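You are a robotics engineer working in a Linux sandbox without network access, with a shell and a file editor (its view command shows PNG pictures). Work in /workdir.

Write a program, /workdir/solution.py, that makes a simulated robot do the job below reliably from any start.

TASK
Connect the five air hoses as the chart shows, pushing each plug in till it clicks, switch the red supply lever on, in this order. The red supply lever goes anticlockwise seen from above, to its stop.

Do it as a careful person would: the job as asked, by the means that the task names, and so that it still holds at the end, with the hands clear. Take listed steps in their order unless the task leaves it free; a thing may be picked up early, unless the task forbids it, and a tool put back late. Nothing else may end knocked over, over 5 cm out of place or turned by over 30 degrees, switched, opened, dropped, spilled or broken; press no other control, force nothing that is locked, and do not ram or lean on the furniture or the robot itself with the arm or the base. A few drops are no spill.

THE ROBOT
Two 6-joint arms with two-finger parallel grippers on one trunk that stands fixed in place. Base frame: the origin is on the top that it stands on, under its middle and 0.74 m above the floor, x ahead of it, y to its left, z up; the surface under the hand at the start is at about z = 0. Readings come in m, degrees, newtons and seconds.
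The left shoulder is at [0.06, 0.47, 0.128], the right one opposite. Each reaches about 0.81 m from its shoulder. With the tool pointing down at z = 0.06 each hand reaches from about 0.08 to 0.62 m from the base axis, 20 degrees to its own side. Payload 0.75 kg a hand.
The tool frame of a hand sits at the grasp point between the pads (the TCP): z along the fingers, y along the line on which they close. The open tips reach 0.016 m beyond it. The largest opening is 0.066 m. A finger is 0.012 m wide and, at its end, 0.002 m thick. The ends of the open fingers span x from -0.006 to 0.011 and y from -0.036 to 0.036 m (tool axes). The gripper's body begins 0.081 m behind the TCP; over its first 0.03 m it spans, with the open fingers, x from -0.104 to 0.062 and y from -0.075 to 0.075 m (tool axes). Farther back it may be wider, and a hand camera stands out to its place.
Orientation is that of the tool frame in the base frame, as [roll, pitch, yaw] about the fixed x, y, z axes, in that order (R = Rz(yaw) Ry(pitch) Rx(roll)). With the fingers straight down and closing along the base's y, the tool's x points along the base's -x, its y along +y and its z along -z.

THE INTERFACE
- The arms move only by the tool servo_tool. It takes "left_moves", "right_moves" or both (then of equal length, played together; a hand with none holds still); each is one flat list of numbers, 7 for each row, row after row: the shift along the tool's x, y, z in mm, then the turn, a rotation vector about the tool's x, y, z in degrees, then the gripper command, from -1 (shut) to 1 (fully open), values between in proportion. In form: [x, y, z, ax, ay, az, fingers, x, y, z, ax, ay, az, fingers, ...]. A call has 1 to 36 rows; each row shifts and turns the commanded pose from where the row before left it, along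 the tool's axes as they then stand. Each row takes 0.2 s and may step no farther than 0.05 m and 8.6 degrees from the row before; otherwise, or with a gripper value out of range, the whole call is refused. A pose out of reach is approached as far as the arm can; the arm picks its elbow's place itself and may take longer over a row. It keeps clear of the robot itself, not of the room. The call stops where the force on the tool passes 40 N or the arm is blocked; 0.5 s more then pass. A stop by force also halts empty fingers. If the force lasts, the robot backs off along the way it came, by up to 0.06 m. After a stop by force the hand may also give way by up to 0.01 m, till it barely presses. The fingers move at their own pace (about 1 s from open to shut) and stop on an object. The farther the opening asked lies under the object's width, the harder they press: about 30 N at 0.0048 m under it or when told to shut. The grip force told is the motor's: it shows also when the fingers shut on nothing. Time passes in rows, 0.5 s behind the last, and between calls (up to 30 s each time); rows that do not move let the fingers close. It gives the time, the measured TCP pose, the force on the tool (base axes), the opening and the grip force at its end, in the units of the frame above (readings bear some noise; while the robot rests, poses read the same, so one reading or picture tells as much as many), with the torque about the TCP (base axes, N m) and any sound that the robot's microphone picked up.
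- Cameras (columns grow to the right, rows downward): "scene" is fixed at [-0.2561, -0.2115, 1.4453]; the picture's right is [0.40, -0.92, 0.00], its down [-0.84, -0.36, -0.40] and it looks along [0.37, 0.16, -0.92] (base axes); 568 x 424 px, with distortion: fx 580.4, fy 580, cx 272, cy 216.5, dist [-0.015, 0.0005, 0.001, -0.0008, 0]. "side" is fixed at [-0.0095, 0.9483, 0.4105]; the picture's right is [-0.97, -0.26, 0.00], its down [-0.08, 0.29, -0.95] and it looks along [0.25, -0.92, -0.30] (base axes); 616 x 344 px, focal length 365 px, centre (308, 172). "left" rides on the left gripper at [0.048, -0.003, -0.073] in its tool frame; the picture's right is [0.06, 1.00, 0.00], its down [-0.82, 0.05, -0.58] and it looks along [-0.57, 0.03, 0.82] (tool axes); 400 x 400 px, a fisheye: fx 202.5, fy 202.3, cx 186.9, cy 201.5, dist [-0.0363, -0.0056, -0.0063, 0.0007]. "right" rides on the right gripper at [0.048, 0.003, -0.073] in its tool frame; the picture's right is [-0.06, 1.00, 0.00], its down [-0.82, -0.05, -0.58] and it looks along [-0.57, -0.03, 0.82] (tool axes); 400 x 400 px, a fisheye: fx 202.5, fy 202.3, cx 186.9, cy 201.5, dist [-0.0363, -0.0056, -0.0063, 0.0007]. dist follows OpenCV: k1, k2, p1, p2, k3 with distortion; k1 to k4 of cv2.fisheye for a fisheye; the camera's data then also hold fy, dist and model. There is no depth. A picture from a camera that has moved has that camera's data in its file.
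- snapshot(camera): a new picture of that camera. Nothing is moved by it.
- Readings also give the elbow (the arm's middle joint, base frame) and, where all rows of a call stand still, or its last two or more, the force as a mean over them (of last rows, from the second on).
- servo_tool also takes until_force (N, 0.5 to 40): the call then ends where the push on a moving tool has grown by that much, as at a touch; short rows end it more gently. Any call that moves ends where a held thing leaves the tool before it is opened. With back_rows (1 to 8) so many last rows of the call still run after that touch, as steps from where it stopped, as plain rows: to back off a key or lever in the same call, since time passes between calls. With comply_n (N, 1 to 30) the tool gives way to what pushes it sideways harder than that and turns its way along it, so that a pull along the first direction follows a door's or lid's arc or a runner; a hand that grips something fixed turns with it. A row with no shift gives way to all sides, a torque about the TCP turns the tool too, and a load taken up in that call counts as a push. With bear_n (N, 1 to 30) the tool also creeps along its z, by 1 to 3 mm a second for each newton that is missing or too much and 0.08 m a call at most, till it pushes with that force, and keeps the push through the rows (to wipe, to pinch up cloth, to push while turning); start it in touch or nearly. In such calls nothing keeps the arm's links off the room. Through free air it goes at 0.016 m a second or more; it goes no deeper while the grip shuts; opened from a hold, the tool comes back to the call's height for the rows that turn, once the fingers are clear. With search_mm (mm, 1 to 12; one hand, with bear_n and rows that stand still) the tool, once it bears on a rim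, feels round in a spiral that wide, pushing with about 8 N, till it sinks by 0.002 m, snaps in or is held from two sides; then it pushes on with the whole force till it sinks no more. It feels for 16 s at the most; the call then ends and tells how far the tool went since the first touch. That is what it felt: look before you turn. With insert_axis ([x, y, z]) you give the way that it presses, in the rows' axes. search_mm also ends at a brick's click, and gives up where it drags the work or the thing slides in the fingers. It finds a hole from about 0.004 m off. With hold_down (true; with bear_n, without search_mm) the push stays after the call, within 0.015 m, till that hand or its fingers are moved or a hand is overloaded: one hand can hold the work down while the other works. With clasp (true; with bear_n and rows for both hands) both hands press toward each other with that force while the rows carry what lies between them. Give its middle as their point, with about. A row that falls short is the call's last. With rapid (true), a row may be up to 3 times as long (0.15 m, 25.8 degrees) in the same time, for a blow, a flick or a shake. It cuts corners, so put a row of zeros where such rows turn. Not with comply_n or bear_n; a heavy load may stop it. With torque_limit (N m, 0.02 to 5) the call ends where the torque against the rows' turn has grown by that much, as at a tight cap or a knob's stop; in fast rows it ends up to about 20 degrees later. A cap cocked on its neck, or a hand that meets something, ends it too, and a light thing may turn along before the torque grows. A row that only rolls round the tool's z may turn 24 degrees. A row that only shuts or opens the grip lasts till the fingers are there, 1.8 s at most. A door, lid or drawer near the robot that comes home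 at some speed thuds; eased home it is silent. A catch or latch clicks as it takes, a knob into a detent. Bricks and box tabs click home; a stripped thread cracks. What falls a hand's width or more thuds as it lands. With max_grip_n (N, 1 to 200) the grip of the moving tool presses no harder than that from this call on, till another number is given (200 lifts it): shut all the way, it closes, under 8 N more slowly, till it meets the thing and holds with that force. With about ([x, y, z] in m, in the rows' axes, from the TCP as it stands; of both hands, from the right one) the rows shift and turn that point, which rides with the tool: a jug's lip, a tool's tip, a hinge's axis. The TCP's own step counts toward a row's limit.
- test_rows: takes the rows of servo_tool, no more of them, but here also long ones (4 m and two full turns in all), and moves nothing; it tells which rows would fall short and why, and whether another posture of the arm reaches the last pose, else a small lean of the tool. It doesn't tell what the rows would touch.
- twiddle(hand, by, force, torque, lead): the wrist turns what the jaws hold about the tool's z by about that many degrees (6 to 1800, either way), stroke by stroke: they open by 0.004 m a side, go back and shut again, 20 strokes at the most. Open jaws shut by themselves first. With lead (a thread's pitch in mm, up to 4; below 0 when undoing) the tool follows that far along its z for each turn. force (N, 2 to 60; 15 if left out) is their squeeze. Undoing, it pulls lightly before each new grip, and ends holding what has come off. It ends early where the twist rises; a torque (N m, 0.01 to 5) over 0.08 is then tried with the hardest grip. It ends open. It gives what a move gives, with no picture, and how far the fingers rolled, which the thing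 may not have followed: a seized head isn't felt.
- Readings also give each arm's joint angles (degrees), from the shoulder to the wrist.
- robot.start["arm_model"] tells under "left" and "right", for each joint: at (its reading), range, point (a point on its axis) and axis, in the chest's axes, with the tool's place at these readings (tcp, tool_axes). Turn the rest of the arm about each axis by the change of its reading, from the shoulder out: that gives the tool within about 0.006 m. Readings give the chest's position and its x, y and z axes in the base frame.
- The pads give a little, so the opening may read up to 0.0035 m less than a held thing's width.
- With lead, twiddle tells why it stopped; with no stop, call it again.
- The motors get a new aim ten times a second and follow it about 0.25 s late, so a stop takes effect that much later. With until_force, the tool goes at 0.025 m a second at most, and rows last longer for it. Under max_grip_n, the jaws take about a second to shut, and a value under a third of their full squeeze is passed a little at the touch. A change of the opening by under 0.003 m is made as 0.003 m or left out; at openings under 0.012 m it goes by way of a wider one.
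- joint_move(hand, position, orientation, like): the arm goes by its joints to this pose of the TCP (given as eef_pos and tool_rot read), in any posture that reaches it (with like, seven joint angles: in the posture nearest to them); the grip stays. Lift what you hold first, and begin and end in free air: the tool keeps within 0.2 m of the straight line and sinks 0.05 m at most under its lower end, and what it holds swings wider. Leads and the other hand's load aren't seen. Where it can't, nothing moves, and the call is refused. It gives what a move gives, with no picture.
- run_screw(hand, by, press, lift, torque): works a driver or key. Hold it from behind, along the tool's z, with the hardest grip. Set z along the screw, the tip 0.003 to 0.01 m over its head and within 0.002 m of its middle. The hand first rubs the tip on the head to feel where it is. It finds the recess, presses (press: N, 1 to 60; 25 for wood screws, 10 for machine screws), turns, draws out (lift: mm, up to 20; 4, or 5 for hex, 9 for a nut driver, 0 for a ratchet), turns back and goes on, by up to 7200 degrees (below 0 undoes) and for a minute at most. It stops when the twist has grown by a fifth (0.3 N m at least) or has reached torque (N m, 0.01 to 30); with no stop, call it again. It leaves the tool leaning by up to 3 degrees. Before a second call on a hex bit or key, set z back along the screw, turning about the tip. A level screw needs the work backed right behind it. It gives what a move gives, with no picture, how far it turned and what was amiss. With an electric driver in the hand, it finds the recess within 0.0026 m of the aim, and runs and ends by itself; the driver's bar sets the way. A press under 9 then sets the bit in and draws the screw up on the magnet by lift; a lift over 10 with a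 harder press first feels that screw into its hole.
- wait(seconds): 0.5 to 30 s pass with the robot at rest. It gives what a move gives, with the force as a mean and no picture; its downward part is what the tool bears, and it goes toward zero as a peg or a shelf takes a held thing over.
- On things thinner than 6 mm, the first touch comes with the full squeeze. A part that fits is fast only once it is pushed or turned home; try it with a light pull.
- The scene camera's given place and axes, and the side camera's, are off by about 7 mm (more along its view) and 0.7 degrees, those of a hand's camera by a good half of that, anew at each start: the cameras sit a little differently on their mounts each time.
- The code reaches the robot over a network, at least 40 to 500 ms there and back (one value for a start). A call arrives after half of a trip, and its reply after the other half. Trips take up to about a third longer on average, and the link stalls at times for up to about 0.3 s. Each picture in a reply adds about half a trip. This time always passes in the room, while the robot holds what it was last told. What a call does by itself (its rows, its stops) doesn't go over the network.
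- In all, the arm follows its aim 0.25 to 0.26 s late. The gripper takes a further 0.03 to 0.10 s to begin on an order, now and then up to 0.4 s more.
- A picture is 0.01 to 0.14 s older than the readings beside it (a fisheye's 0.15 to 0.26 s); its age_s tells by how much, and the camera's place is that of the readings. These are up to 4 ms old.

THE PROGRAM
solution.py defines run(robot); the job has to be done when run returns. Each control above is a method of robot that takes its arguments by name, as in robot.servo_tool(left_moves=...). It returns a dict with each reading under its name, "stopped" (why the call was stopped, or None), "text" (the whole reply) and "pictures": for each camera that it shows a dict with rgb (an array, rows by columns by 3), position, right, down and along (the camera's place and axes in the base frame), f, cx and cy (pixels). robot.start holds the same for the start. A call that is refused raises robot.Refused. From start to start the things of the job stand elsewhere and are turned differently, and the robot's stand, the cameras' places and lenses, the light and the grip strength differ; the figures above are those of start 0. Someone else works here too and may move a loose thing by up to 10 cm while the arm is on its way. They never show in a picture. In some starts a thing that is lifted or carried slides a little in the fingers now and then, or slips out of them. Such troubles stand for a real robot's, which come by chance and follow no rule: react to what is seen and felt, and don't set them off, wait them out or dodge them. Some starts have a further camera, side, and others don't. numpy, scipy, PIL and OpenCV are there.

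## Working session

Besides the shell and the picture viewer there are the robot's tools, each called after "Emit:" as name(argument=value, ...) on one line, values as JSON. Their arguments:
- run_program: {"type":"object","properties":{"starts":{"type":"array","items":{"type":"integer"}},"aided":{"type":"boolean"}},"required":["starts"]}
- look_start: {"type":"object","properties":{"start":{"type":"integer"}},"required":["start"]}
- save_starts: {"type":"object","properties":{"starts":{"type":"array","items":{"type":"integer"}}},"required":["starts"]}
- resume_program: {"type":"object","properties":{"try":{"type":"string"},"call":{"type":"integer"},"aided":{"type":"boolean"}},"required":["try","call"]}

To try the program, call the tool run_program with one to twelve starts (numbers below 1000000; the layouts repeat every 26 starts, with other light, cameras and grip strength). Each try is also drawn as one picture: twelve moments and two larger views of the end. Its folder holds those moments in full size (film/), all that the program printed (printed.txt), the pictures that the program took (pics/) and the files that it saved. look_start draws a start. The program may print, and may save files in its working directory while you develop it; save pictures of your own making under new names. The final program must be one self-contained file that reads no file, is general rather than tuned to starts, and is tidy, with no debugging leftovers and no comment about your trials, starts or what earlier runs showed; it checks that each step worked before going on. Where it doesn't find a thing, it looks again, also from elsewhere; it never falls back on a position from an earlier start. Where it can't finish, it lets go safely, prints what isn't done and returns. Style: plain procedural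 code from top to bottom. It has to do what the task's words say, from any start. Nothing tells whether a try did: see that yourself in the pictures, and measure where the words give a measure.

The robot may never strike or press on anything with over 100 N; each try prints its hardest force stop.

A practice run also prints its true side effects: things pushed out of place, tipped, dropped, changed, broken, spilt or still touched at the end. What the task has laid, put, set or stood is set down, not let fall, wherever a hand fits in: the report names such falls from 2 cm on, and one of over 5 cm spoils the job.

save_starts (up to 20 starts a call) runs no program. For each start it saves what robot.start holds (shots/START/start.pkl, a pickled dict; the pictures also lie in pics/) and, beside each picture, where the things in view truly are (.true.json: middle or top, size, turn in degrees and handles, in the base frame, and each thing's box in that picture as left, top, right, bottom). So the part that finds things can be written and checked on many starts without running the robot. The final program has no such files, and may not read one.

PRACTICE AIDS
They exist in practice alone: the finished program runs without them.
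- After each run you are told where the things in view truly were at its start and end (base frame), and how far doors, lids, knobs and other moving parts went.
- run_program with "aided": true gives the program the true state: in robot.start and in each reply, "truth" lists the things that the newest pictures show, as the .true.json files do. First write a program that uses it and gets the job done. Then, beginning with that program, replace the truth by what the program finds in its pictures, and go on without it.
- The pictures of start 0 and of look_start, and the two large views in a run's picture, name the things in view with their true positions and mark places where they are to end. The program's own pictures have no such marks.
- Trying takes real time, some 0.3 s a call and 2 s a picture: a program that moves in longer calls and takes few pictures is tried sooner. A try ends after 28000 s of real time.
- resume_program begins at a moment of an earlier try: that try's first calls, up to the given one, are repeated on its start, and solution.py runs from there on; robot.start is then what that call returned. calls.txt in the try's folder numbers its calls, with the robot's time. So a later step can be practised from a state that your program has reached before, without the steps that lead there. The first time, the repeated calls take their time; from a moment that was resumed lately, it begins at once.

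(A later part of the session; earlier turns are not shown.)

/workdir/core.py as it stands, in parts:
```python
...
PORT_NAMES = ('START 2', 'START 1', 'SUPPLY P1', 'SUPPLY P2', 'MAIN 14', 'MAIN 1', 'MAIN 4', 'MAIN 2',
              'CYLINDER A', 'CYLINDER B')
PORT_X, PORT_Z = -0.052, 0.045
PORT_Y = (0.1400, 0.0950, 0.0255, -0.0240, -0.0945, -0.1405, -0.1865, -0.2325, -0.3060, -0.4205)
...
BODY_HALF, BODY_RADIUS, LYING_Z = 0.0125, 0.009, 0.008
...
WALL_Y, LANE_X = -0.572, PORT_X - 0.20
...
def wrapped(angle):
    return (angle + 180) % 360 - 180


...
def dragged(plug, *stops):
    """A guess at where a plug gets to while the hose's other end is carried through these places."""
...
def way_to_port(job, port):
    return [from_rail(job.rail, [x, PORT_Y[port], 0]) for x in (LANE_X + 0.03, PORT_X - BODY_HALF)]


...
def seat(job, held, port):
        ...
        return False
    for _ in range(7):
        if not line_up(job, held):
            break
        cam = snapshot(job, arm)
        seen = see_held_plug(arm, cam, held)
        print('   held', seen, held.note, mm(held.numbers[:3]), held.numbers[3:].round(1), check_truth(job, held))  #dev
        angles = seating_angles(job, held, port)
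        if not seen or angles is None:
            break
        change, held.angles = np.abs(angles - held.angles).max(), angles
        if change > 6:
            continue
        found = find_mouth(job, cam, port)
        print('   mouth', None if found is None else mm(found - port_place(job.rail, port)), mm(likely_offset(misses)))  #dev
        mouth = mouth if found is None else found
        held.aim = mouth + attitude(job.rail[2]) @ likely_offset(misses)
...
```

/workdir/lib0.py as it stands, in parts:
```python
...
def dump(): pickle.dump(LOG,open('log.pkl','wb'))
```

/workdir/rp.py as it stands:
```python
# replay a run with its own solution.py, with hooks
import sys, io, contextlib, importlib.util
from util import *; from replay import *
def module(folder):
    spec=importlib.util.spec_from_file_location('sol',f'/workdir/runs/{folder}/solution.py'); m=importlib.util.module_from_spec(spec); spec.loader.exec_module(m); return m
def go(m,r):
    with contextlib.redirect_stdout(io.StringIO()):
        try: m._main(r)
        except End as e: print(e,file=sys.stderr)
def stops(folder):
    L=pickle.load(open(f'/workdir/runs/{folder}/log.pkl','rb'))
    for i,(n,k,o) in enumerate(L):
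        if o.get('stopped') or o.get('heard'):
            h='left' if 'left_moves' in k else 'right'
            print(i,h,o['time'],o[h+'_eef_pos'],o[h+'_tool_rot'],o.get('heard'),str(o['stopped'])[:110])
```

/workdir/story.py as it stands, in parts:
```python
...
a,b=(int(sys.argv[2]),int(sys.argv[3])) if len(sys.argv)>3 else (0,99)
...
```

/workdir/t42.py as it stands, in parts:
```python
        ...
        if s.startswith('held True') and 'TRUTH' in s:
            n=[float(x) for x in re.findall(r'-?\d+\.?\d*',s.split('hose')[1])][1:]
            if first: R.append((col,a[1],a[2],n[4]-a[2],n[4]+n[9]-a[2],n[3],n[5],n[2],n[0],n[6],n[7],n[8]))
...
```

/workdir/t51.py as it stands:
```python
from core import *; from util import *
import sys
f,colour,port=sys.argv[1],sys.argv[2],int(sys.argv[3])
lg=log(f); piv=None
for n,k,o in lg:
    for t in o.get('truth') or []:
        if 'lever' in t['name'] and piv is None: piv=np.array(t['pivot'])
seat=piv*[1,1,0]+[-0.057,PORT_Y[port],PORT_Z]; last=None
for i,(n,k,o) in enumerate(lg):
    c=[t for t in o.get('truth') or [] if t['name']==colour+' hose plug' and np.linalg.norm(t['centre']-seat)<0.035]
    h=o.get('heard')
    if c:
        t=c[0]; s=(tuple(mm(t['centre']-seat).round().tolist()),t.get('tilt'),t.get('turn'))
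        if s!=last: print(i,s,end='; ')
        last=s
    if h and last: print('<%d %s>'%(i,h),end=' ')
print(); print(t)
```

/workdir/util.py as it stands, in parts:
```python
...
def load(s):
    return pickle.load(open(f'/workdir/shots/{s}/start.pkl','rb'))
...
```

View /workdir/v/a.png

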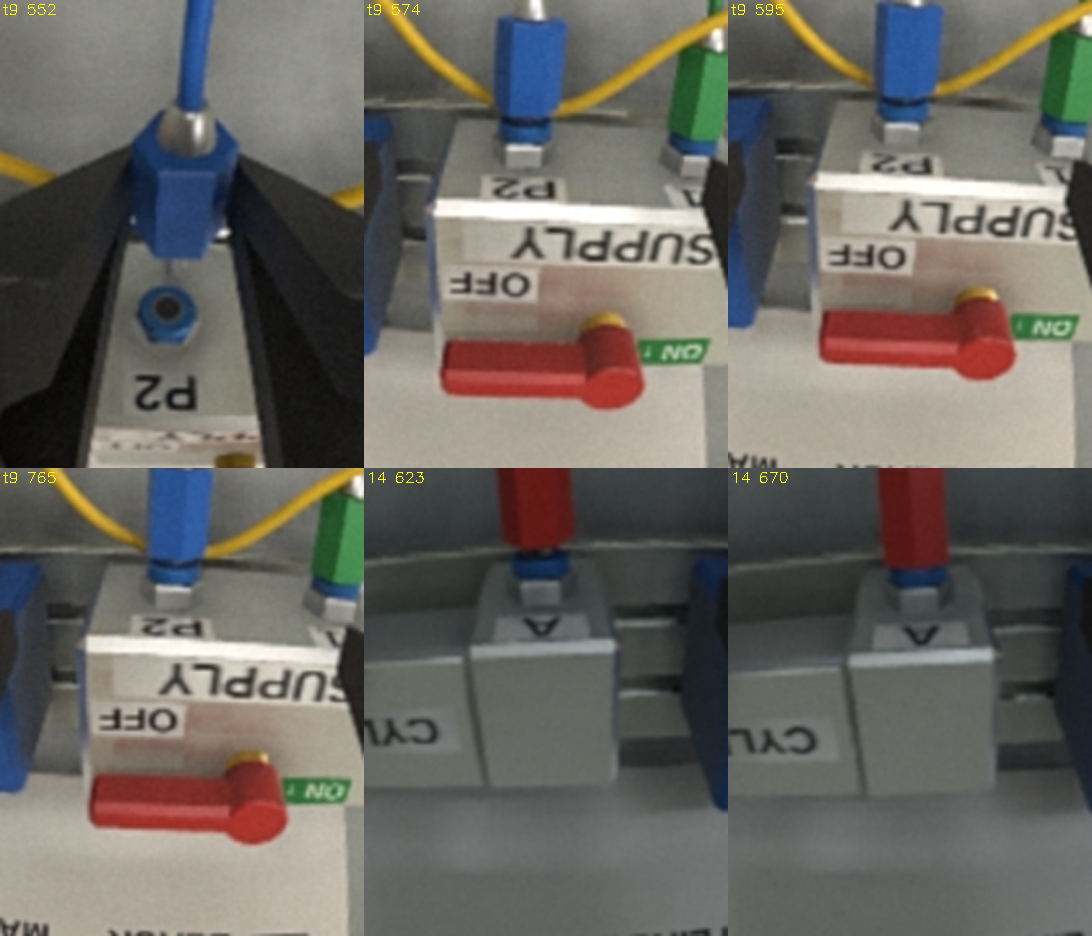

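```bash
cd /workdir
cat > t52.py <<'E'
# data: how the other end of a loose hose moves when one end is carried
import re,glob,pickle,numpy as np
from core import *
D=[]
for f in sorted(glob.glob('runs/02[01]_*/dev.txt')+glob.glob('runs/01[6-9]_*/dev.txt')):
    L=open(f).read().splitlines(); s=int(re.search(r'start(\d+)',f)[1])%26
    rail=np.array([0.369 if s in(2,3,24) else 0.319 if s==12 else 0.419,0.119 if s in (3,18,20) else 0.169,0])
    look=None; mv=None
    for l in L:
        t=l.strip()
        if t.startswith('look'):
            new=[(c,float(x),float(y),float(a)) for c,x,y,a in re.findall(r'(\w+)\((\S+?),(\S+?),(\S+?)\)',t)]
            if mv and look and mv['ok']:
                c=mv['colour'][:3]; b=[p for p in look if p[0]==c]; a=[p for p in new if p[0]==c]
                if len(b)==2:
                    b.sort(key=lambda p:np.hypot(p[1]-mv['at'][0],p[2]-mv['at'][1]))
                    if 'port' in mv and len(a)==1: D.append(dict(mv,f=f,rail=rail,plug=b[0],mate=b[1],after=a[0]))
                    elif 'spot' in mv and len(a)==2:
                        a.sort(key=lambda p:np.hypot(p[1]-mv['spot'][0],p[2]-mv['spot'][1]))
                        if np.hypot(a[0][1]-mv['spot'][0],a[0][2]-mv['spot'][1])<0.04: D.append(dict(mv,f=f,rail=rail,plug=b[0],mate=b[1],after=a[1],laid=a[0]))
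            look=new; mv=None
        g=re.match(r'\d+ (left|right) (\w+) \[(.*?)\] \[(.*?)\].*-> (.*)',t)
        if g:
            mv=dict(hand=g[1],colour=g[2],at=np.array(g[3].split(),float),angles=np.array(g[4].split(),float),ok=True); r=g[5].replace('PINNED','').strip()
            if r in PORT_NAMES: mv['port']=PORT_NAMES.index(r)
            elif 'TUG' in r: mv['ok']=False
            else: mv['spot']=np.array(re.findall(r'-?\d+\.?\d*',r),float)
        if mv and (t.startswith(('NOT','not seen')) or 'force' in t): mv['ok']=False
pickle.dump(D,open('drag.pkl','wb'))
for kind in ('port','spot'):
    E=[]
    for d in D:
        if kind in d:
            job=Record(rail=d['rail']); m=Record(place=np.r_[d['mate'][1:3],LYING_Z],yaw=d['mate'][3],colour='x')
            p=dragged(m,*(way_to_port(job,d['port']) if kind=='port' else [np.r_[d['spot'][:2],0]]))
            E.append((np.hypot(*(p.place[:2]-d['after'][1:3])),abs(wrapped(p.yaw-d['after'][3])),np.hypot(*(np.array(d['mate'][1:3])-d['after'][1:3]))))
    print(kind,len(E),np.percentile(E,[50,75,90],axis=0).round(3).tolist())
E
python3 t52.py
```

```text
port 125 [[0.042, 15.324, 0.064], [0.07, 37.0, 0.13], [0.094, 75.6, 0.232]]
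spot 43 [[0.022, 7.687, 0.102], [0.038, 12.505, 0.198], [0.051, 22.2, 0.235]]
```

```bash
cd /workdir && cat > t53.py <<'E'
import pickle,numpy as np
from core import *
from scipy.optimize import differential_evolution
D=pickle.load(open('drag.pkl','rb'))
cis=lambda a: np.exp(1j*np.radians(a))
def path(d,T):
    p0=complex(*d['plug'][1:3]); rail=d['rail']; o=complex(rail[0],rail[1])
    rev=abs(wrapped(d['angles'][0]-d['plug'][3]))>90
    y0=d['angles'][0]+180*rev; y0+=wrapped(d['plug'][3]-y0)
    if 'port' in d:
        end=o+complex(PORT_X-0.085,PORT_Y[d['port']]); y1=180*rev; last=[o+complex(PORT_X-BODY_HALF,PORT_Y[d['port']])]
    else:
        end=complex(*d['spot'][:2]); y1=y0+d['spot'][2]-wrapped(d['plug'][3]); last=[end]
    P=[p0];Y=[y0]; s,e=p0-o,end-o
    for t in np.linspace(0,1,8)[1:-1]:
        x=s.real+(e-s).real*t; y=s.imag+(e-s).imag*min(max(t-0.1,0)/0.7,1)
        if abs((e-s).imag)>0.06 and t<0.8: x=min(x,LANE_X+0.03)
        P.append(o+complex(x,y)); Y.append(y0+(y1-y0)*t)
    P+=[end]+last; Y+=[y1,y1]
    u=np.linspace(0,len(P)-1,T)
    return np.interp(u,range(len(P)),P),np.interp(u,range(len(P)),Y)
def shape(d,N):
    a,b=complex(*d['plug'][1:3]),complex(*d['mate'][1:3]); ta,tb=-cis(d['plug'][3]),cis(d['mate'][3])
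    t=np.linspace(0,1,60); best=None
    for m in np.arange(0.1,1.3,0.05):
        c=(2*t**3-3*t**2+1)*a+(t**3-2*t**2+t)*m*ta+(-2*t**3+3*t**2)*b+(t**3-t**2)*m*tb
        s=np.r_[0,np.cumsum(abs(np.diff(c)))]
        if s[-1]>0.35 or m>0.6: break
    return np.interp(np.linspace(0,s[-1],N+1),s,c)
N,T=10,25
PP=np.array([path(d,T) for d in D]); P,Y=PP[:,0],PP[:,1].real; S=np.array([shape(d,N) for d in D])
after=np.array([complex(*d['after'][1:3]) for d in D]); ay=np.array([d['after'][3] for d in D]); isport=np.array(['port' in d for d in D])
def sim(x):
    L,a0,a1,k,h,last,look=x; c=S.copy(); seg=L/N
    lim=np.radians(a0+(a1-a0)*np.arange(N)/N); lim[0]*=h; lim[-1]*=last
    for t in range(T):
        old=c.copy(); c[:,0]=P[:,t]; way=-cis(Y[:,t])
        for i in range(N):
            tgt=old[:,i+1]+look*(old[:,min(i+2,N)]-old[:,i+1]) if i<N-1 else old[:,N]+look*(old[:,N]-old[:,N-1])
            b=np.angle((tgt-c[:,i])/way); cl=np.clip(b,-lim[i],lim[i]); way=way*np.exp(1j*(cl+k*(b-cl))); c[:,i+1]=c[:,i]+seg*way
    return abs(c[:,-1]-after),abs(wrapped(np.degrees(np.angle(way))-ay))
def loss(x):
    e,a=sim(x); return np.mean(np.sqrt(e**2+0.01**2)+np.minimum(a,90)*0.0004)
r=differential_evolution(loss,[(0.32,0.37),(2,60),(2,60),(0,0.95),(0,2),(0,1.5),(0,3)],maxiter=40,popsize=10,seed=1,polish=False)
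print(r.x.round(3),r.fun); e,a=sim(r.x)
for m in (isport,~isport): print(np.percentile(e[m],[50,75,90]).round(3),np.percentile(a[m],[50,75,90]).round())
E
time python3 t53.py
```

```text
[ 0.356  8.976 45.305  0.462  0.277  0.618  0.354] 0.04577058697232316
[0.025 0.038 0.061] [16. 28. 44.]
[0.018 0.035 0.059] [ 8. 13. 32.]
real	0m10.599s
user	0m10.702s
sys	0m0.056s
```

```bash
cd /workdir && cp -r src src_021b && cat > t54.py <<'E'
import pickle,numpy as np
from core import *
from scipy.optimize import differential_evolution
D=pickle.load(open('drag.pkl','rb'))
cis=lambda a: np.exp(1j*np.radians(a))
N=10; t=np.linspace(0,1,N+1)
def line(a,ya,b,yb):
    bulge=0.35+1.1*max(0.35-abs(a-b),0)
    return a+(b-a)*t*t*(3-2*t)+bulge*t*(t-1)*((1-t)*cis(ya)+t*cis(yb))
def path(d,T=16):
    p0=complex(*d['plug'][1:3]); rail=d['rail']; o=complex(rail[0],rail[1])
    rev=abs(wrapped(d['angles'][0]-d['plug'][3]))>90
    y0=d['angles'][0]+180*rev; y0+=wrapped(d['plug'][3]-y0)
    if 'port' in d: end=o+complex(PORT_X-BODY_HALF,PORT_Y[d['port']]); y1=180*rev
    else: end=complex(*d['spot'][:2]); y1=y0+d['spot'][2]-wrapped(d['plug'][3])
    s,e=p0-o,end-o; u=np.linspace(0,1,T+1)[1:]
    across=np.minimum(u/0.7,1)
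    x=s.real+(e-s).real*u; y=s.imag+(e-s).imag*across
    out=np.minimum(np.minimum(u,1-u)/0.3,1)*(abs((e-s).imag)>0.06)
    x=x+out*np.minimum(LANE_X+0.03-x,0)
    return o+x+1j*y,y0+(y1-y0)*np.minimum(u/0.85,1)
PP=np.array([path(d) for d in D]); P,Y=PP[:,0],PP[:,1].real
S=np.array([line(complex(*d['plug'][1:3]),d['plug'][3],complex(*d['mate'][1:3]),d['mate'][3]) for d in D])
after=np.array([complex(*d['after'][1:3]) for d in D]); ay=np.array([d['after'][3] for d in D]); isport=np.array(['port' in d for d in D])
def sim(x):
    L,a0,a1,k=x; c=S.copy(); seg=L/N
    lim=np.radians(a0+(a1-a0)*np.arange(N)/N)
    for t in range(P.shape[1]):
        c[:,0]=P[:,t]; way=-cis(Y[:,t])
        for i in range(N):
            b=np.angle((c[:,i+1]-c[:,i])/way); cl=np.clip(b,-lim[i],lim[i]); way=way*np.exp(1j*(cl+k*(b-cl))); c[:,i+1]=c[:,i]+seg*way
    return abs(c[:,-1]-after),abs(wrapped(np.degrees(np.angle(way))-ay))
def loss(x):
    e,a=sim(x); return np.mean(np.sqrt(e**2+0.01**2)+np.minimum(a,90)*0.0004)
r=differential_evolution(loss,[(0.32,0.37),(0,60),(2,60),(0,0.95)],maxiter=40,popsize=12,seed=1,polish=False)
for x in (r.x,(0.355,5,45,0.3)):
  print(np.round(x,3),loss(x)); e,a=sim(x)
  for m in (isport,~isport): print(np.percentile(e[m],[50,75,90]).round(3),np.percentile(a[m],[50,75,90]).round())
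E
python3 t54.py; cat t43.py; cat state.py exp_resume.py
```

```text
[ 0.37  48.784 40.016  0.937] 0.05890938897571741
[0.042 0.074 0.103] [21. 33. 67.]
[0.029 0.042 0.053] [12. 18. 29.]
[ 0.355  5.    45.     0.3  ] 0.12098710472427107
[0.107 0.184 0.254] [28. 44. 85.]
[0.036 0.053 0.126] [11. 19. 66.]
# first decisions of the current planner on logged runs: replays with the run's own code up to the Nth next_move, then asks the new planner
from rp import *
import core, time
f=sys.argv[1]; Ns=[int(x) for x in sys.argv[2:]]; m=module(f); r=Replay(f); orig=m.next_move; n=[0]
import copy
def hook(job):
    if n[0] in Ns:
        j=copy.copy(job); j.seated={p:core.Record(colour=c) if isinstance(c,str) else c for p,c in job.seated.items()}; j.failures=[]; t=time.time()
        begun=[c for c in core.COLOURS if len(core.free_ports(j,c))==1]
        mv=sorted([x for p in j.plugs for x in core.moves_for(j,p,begun)],key=lambda x:x.cost)
        E=sys.stderr
        print(f,n[0],'%.1fs'%(time.time()-t),begun,' '.join('%s(%.2f,%.2f,%d)'%(p.colour[:3],*p.place[:2],p.yaw) for p in sorted(j.plugs,key=lambda p:p.colour)),{c[:3]:core.covering_cost(j,c) for c in core.COLOURS},file=E)
        for x in mv[:4]: print('   %.1f'%x.cost,x.kind,x.grasp.arm.hand,x.plug.colour,x.plug.place[:2].round(2),core.PORT_NAMES[x.port] if x.kind=='seat' else x.spot.place[:2].round(2) if x.kind=='shift' else '',file=E)
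    if n[0]>=max(Ns): raise End('')
    n[0]+=1
    return orig(job)
m.next_move=hook; go(m,r)
# python3 state.py folder N : job state at the first look_round/switch_on/check at or after call N
from rp import *
import copy
f,N=sys.argv[1],int(sys.argv[2]); m=module(f); r=Replay(f)
def wrap(name):
    orig=getattr(m,name)
    def hook(job,*a):
        if r.i>=N:
            j=copy.copy(job); j.robot=None; j.views=[]; j.scene=None; j.plugs=[]; j.sightings=[]
            j.phantoms=[m.Record(colour=p.colour,place=p.place) for p in j.phantoms]
            j.failures=[m.Record(angles=g.angles,plug=m.Record(colour=g.plug.colour,place=g.plug.place)) for g in j.failures]
            t=r.log[r.i][2]['time'] if 'time' in r.log[r.i][2] else None
            pickle.dump(j,open('states/%s_%d.pkl'%(f,r.i),'wb')); print(f,name,'call',r.i,'time',t,job.seated,file=sys.stderr); raise End('')
        return orig(job,*a)
    setattr(m,name,hook)
for n in ('look_round','switch_on','check_connections'):
    if hasattr(m,n): wrap(n)
go(m,r)
def run(robot):
    import glob, pickle
    jobs = [pickle.load(open(f, 'rb')) for f in glob.glob('/workdir/states/*.pkl')]
    job = min(jobs, key=lambda j: abs(j.reply['time'] - robot.start['time']) + 100 * np.abs(np.array(j.reply['left_eef_pos']) - robot.start['left_eef_pos']).sum())
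    print('resumed', job.reply['time'], robot.start['time'])
    job.robot, job.snags, job.t0 = robot, getattr(job, 'snags', []), robot.start['time']
    try:
        connect_hoses(job)
        switch_on(job)
        print('All five hoses are connected and the supply is on.')
    except Unfinished as reason:
        print('Not done:', reason)
    for arm in job.arms.values():
        park(job, arm)
```

```bash
cd /workdir && python3 - <<'E'
t=open('t54.py').read()
i=t.index('def sim(x)')
t=t[:i]+'''
def sim(x):
    L,a0,a1,k,look=x; c=S.copy(); seg=L/N
    lim=np.radians(a0+(a1-a0)*np.arange(N)/N)
    for t in range(P.shape[1]):
        g=c+look*np.gradient(c,axis=1); c[:,0]=P[:,t]; way=-cis(Y[:,t])
        for i in range(N):
            b=np.angle((g[:,i+1]-c[:,i])/way); cl=np.clip(b,-lim[i],lim[i]); way=way*np.exp(1j*(cl+k*(b-cl))); c[:,i+1]=c[:,i]+seg*way
    return abs(c[:,-1]-after),abs(wrapped(np.degrees(np.angle(way))-ay))
def sim2(x):
    # smoothing model: follow, then bend less near the hand
    L,k0,k1,look,p=x; c=S.copy(); seg=L/N
    k=k0+(k1-k0)*(np.arange(N)/(N-1))**p
    for t in range(P.shape[1]):
        g=c+look*np.gradient(c,axis=1); c[:,0]=P[:,t]; way=-cis(Y[:,t])
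        for i in range(N):
            way=way*np.exp(1j*k[i]*np.angle((g[:,i+1]-c[:,i])/way)); c[:,i+1]=c[:,i]+seg*way
    return abs(c[:,-1]-after),abs(wrapped(np.degrees(np.angle(way))-ay))
for f,B in ((sim,[(0.32,0.37),(0,60),(2,60),(0,0.95),(0,3)]),(sim2,[(0.33,0.37),(0,1),(0.2,1.2),(0,3),(0.2,2)])):
    def loss(x):
        e,a=f(x); return np.mean(np.sqrt(e**2+0.01**2)+np.minimum(a,90)*0.0004)
    r=differential_evolution(loss,B,maxiter=40,popsize=12,seed=1,polish=False); x=r.x
    print(np.round(x,3),loss(x)); e,a=f(x)
    for m in (isport,~isport): print(np.percentile(e[m],[50,75,90]).round(3),np.percentile(a[m],[50,75,90]).round())
'''
open('t54.py','w').write(t)
E
python3 t54.py
```

```text
[ 0.347  9.109 59.776  0.282  0.716] 0.04845754909844434
[0.029 0.043 0.069] [16. 28. 53.]
[0.02  0.03  0.075] [ 8. 16. 31.]
[0.361 0.58  1.094 0.321 0.546] 0.04592438491553469
[0.029 0.044 0.065] [22. 44. 80.]
[0.024 0.032 0.044] [ 8. 17. 67.]
```

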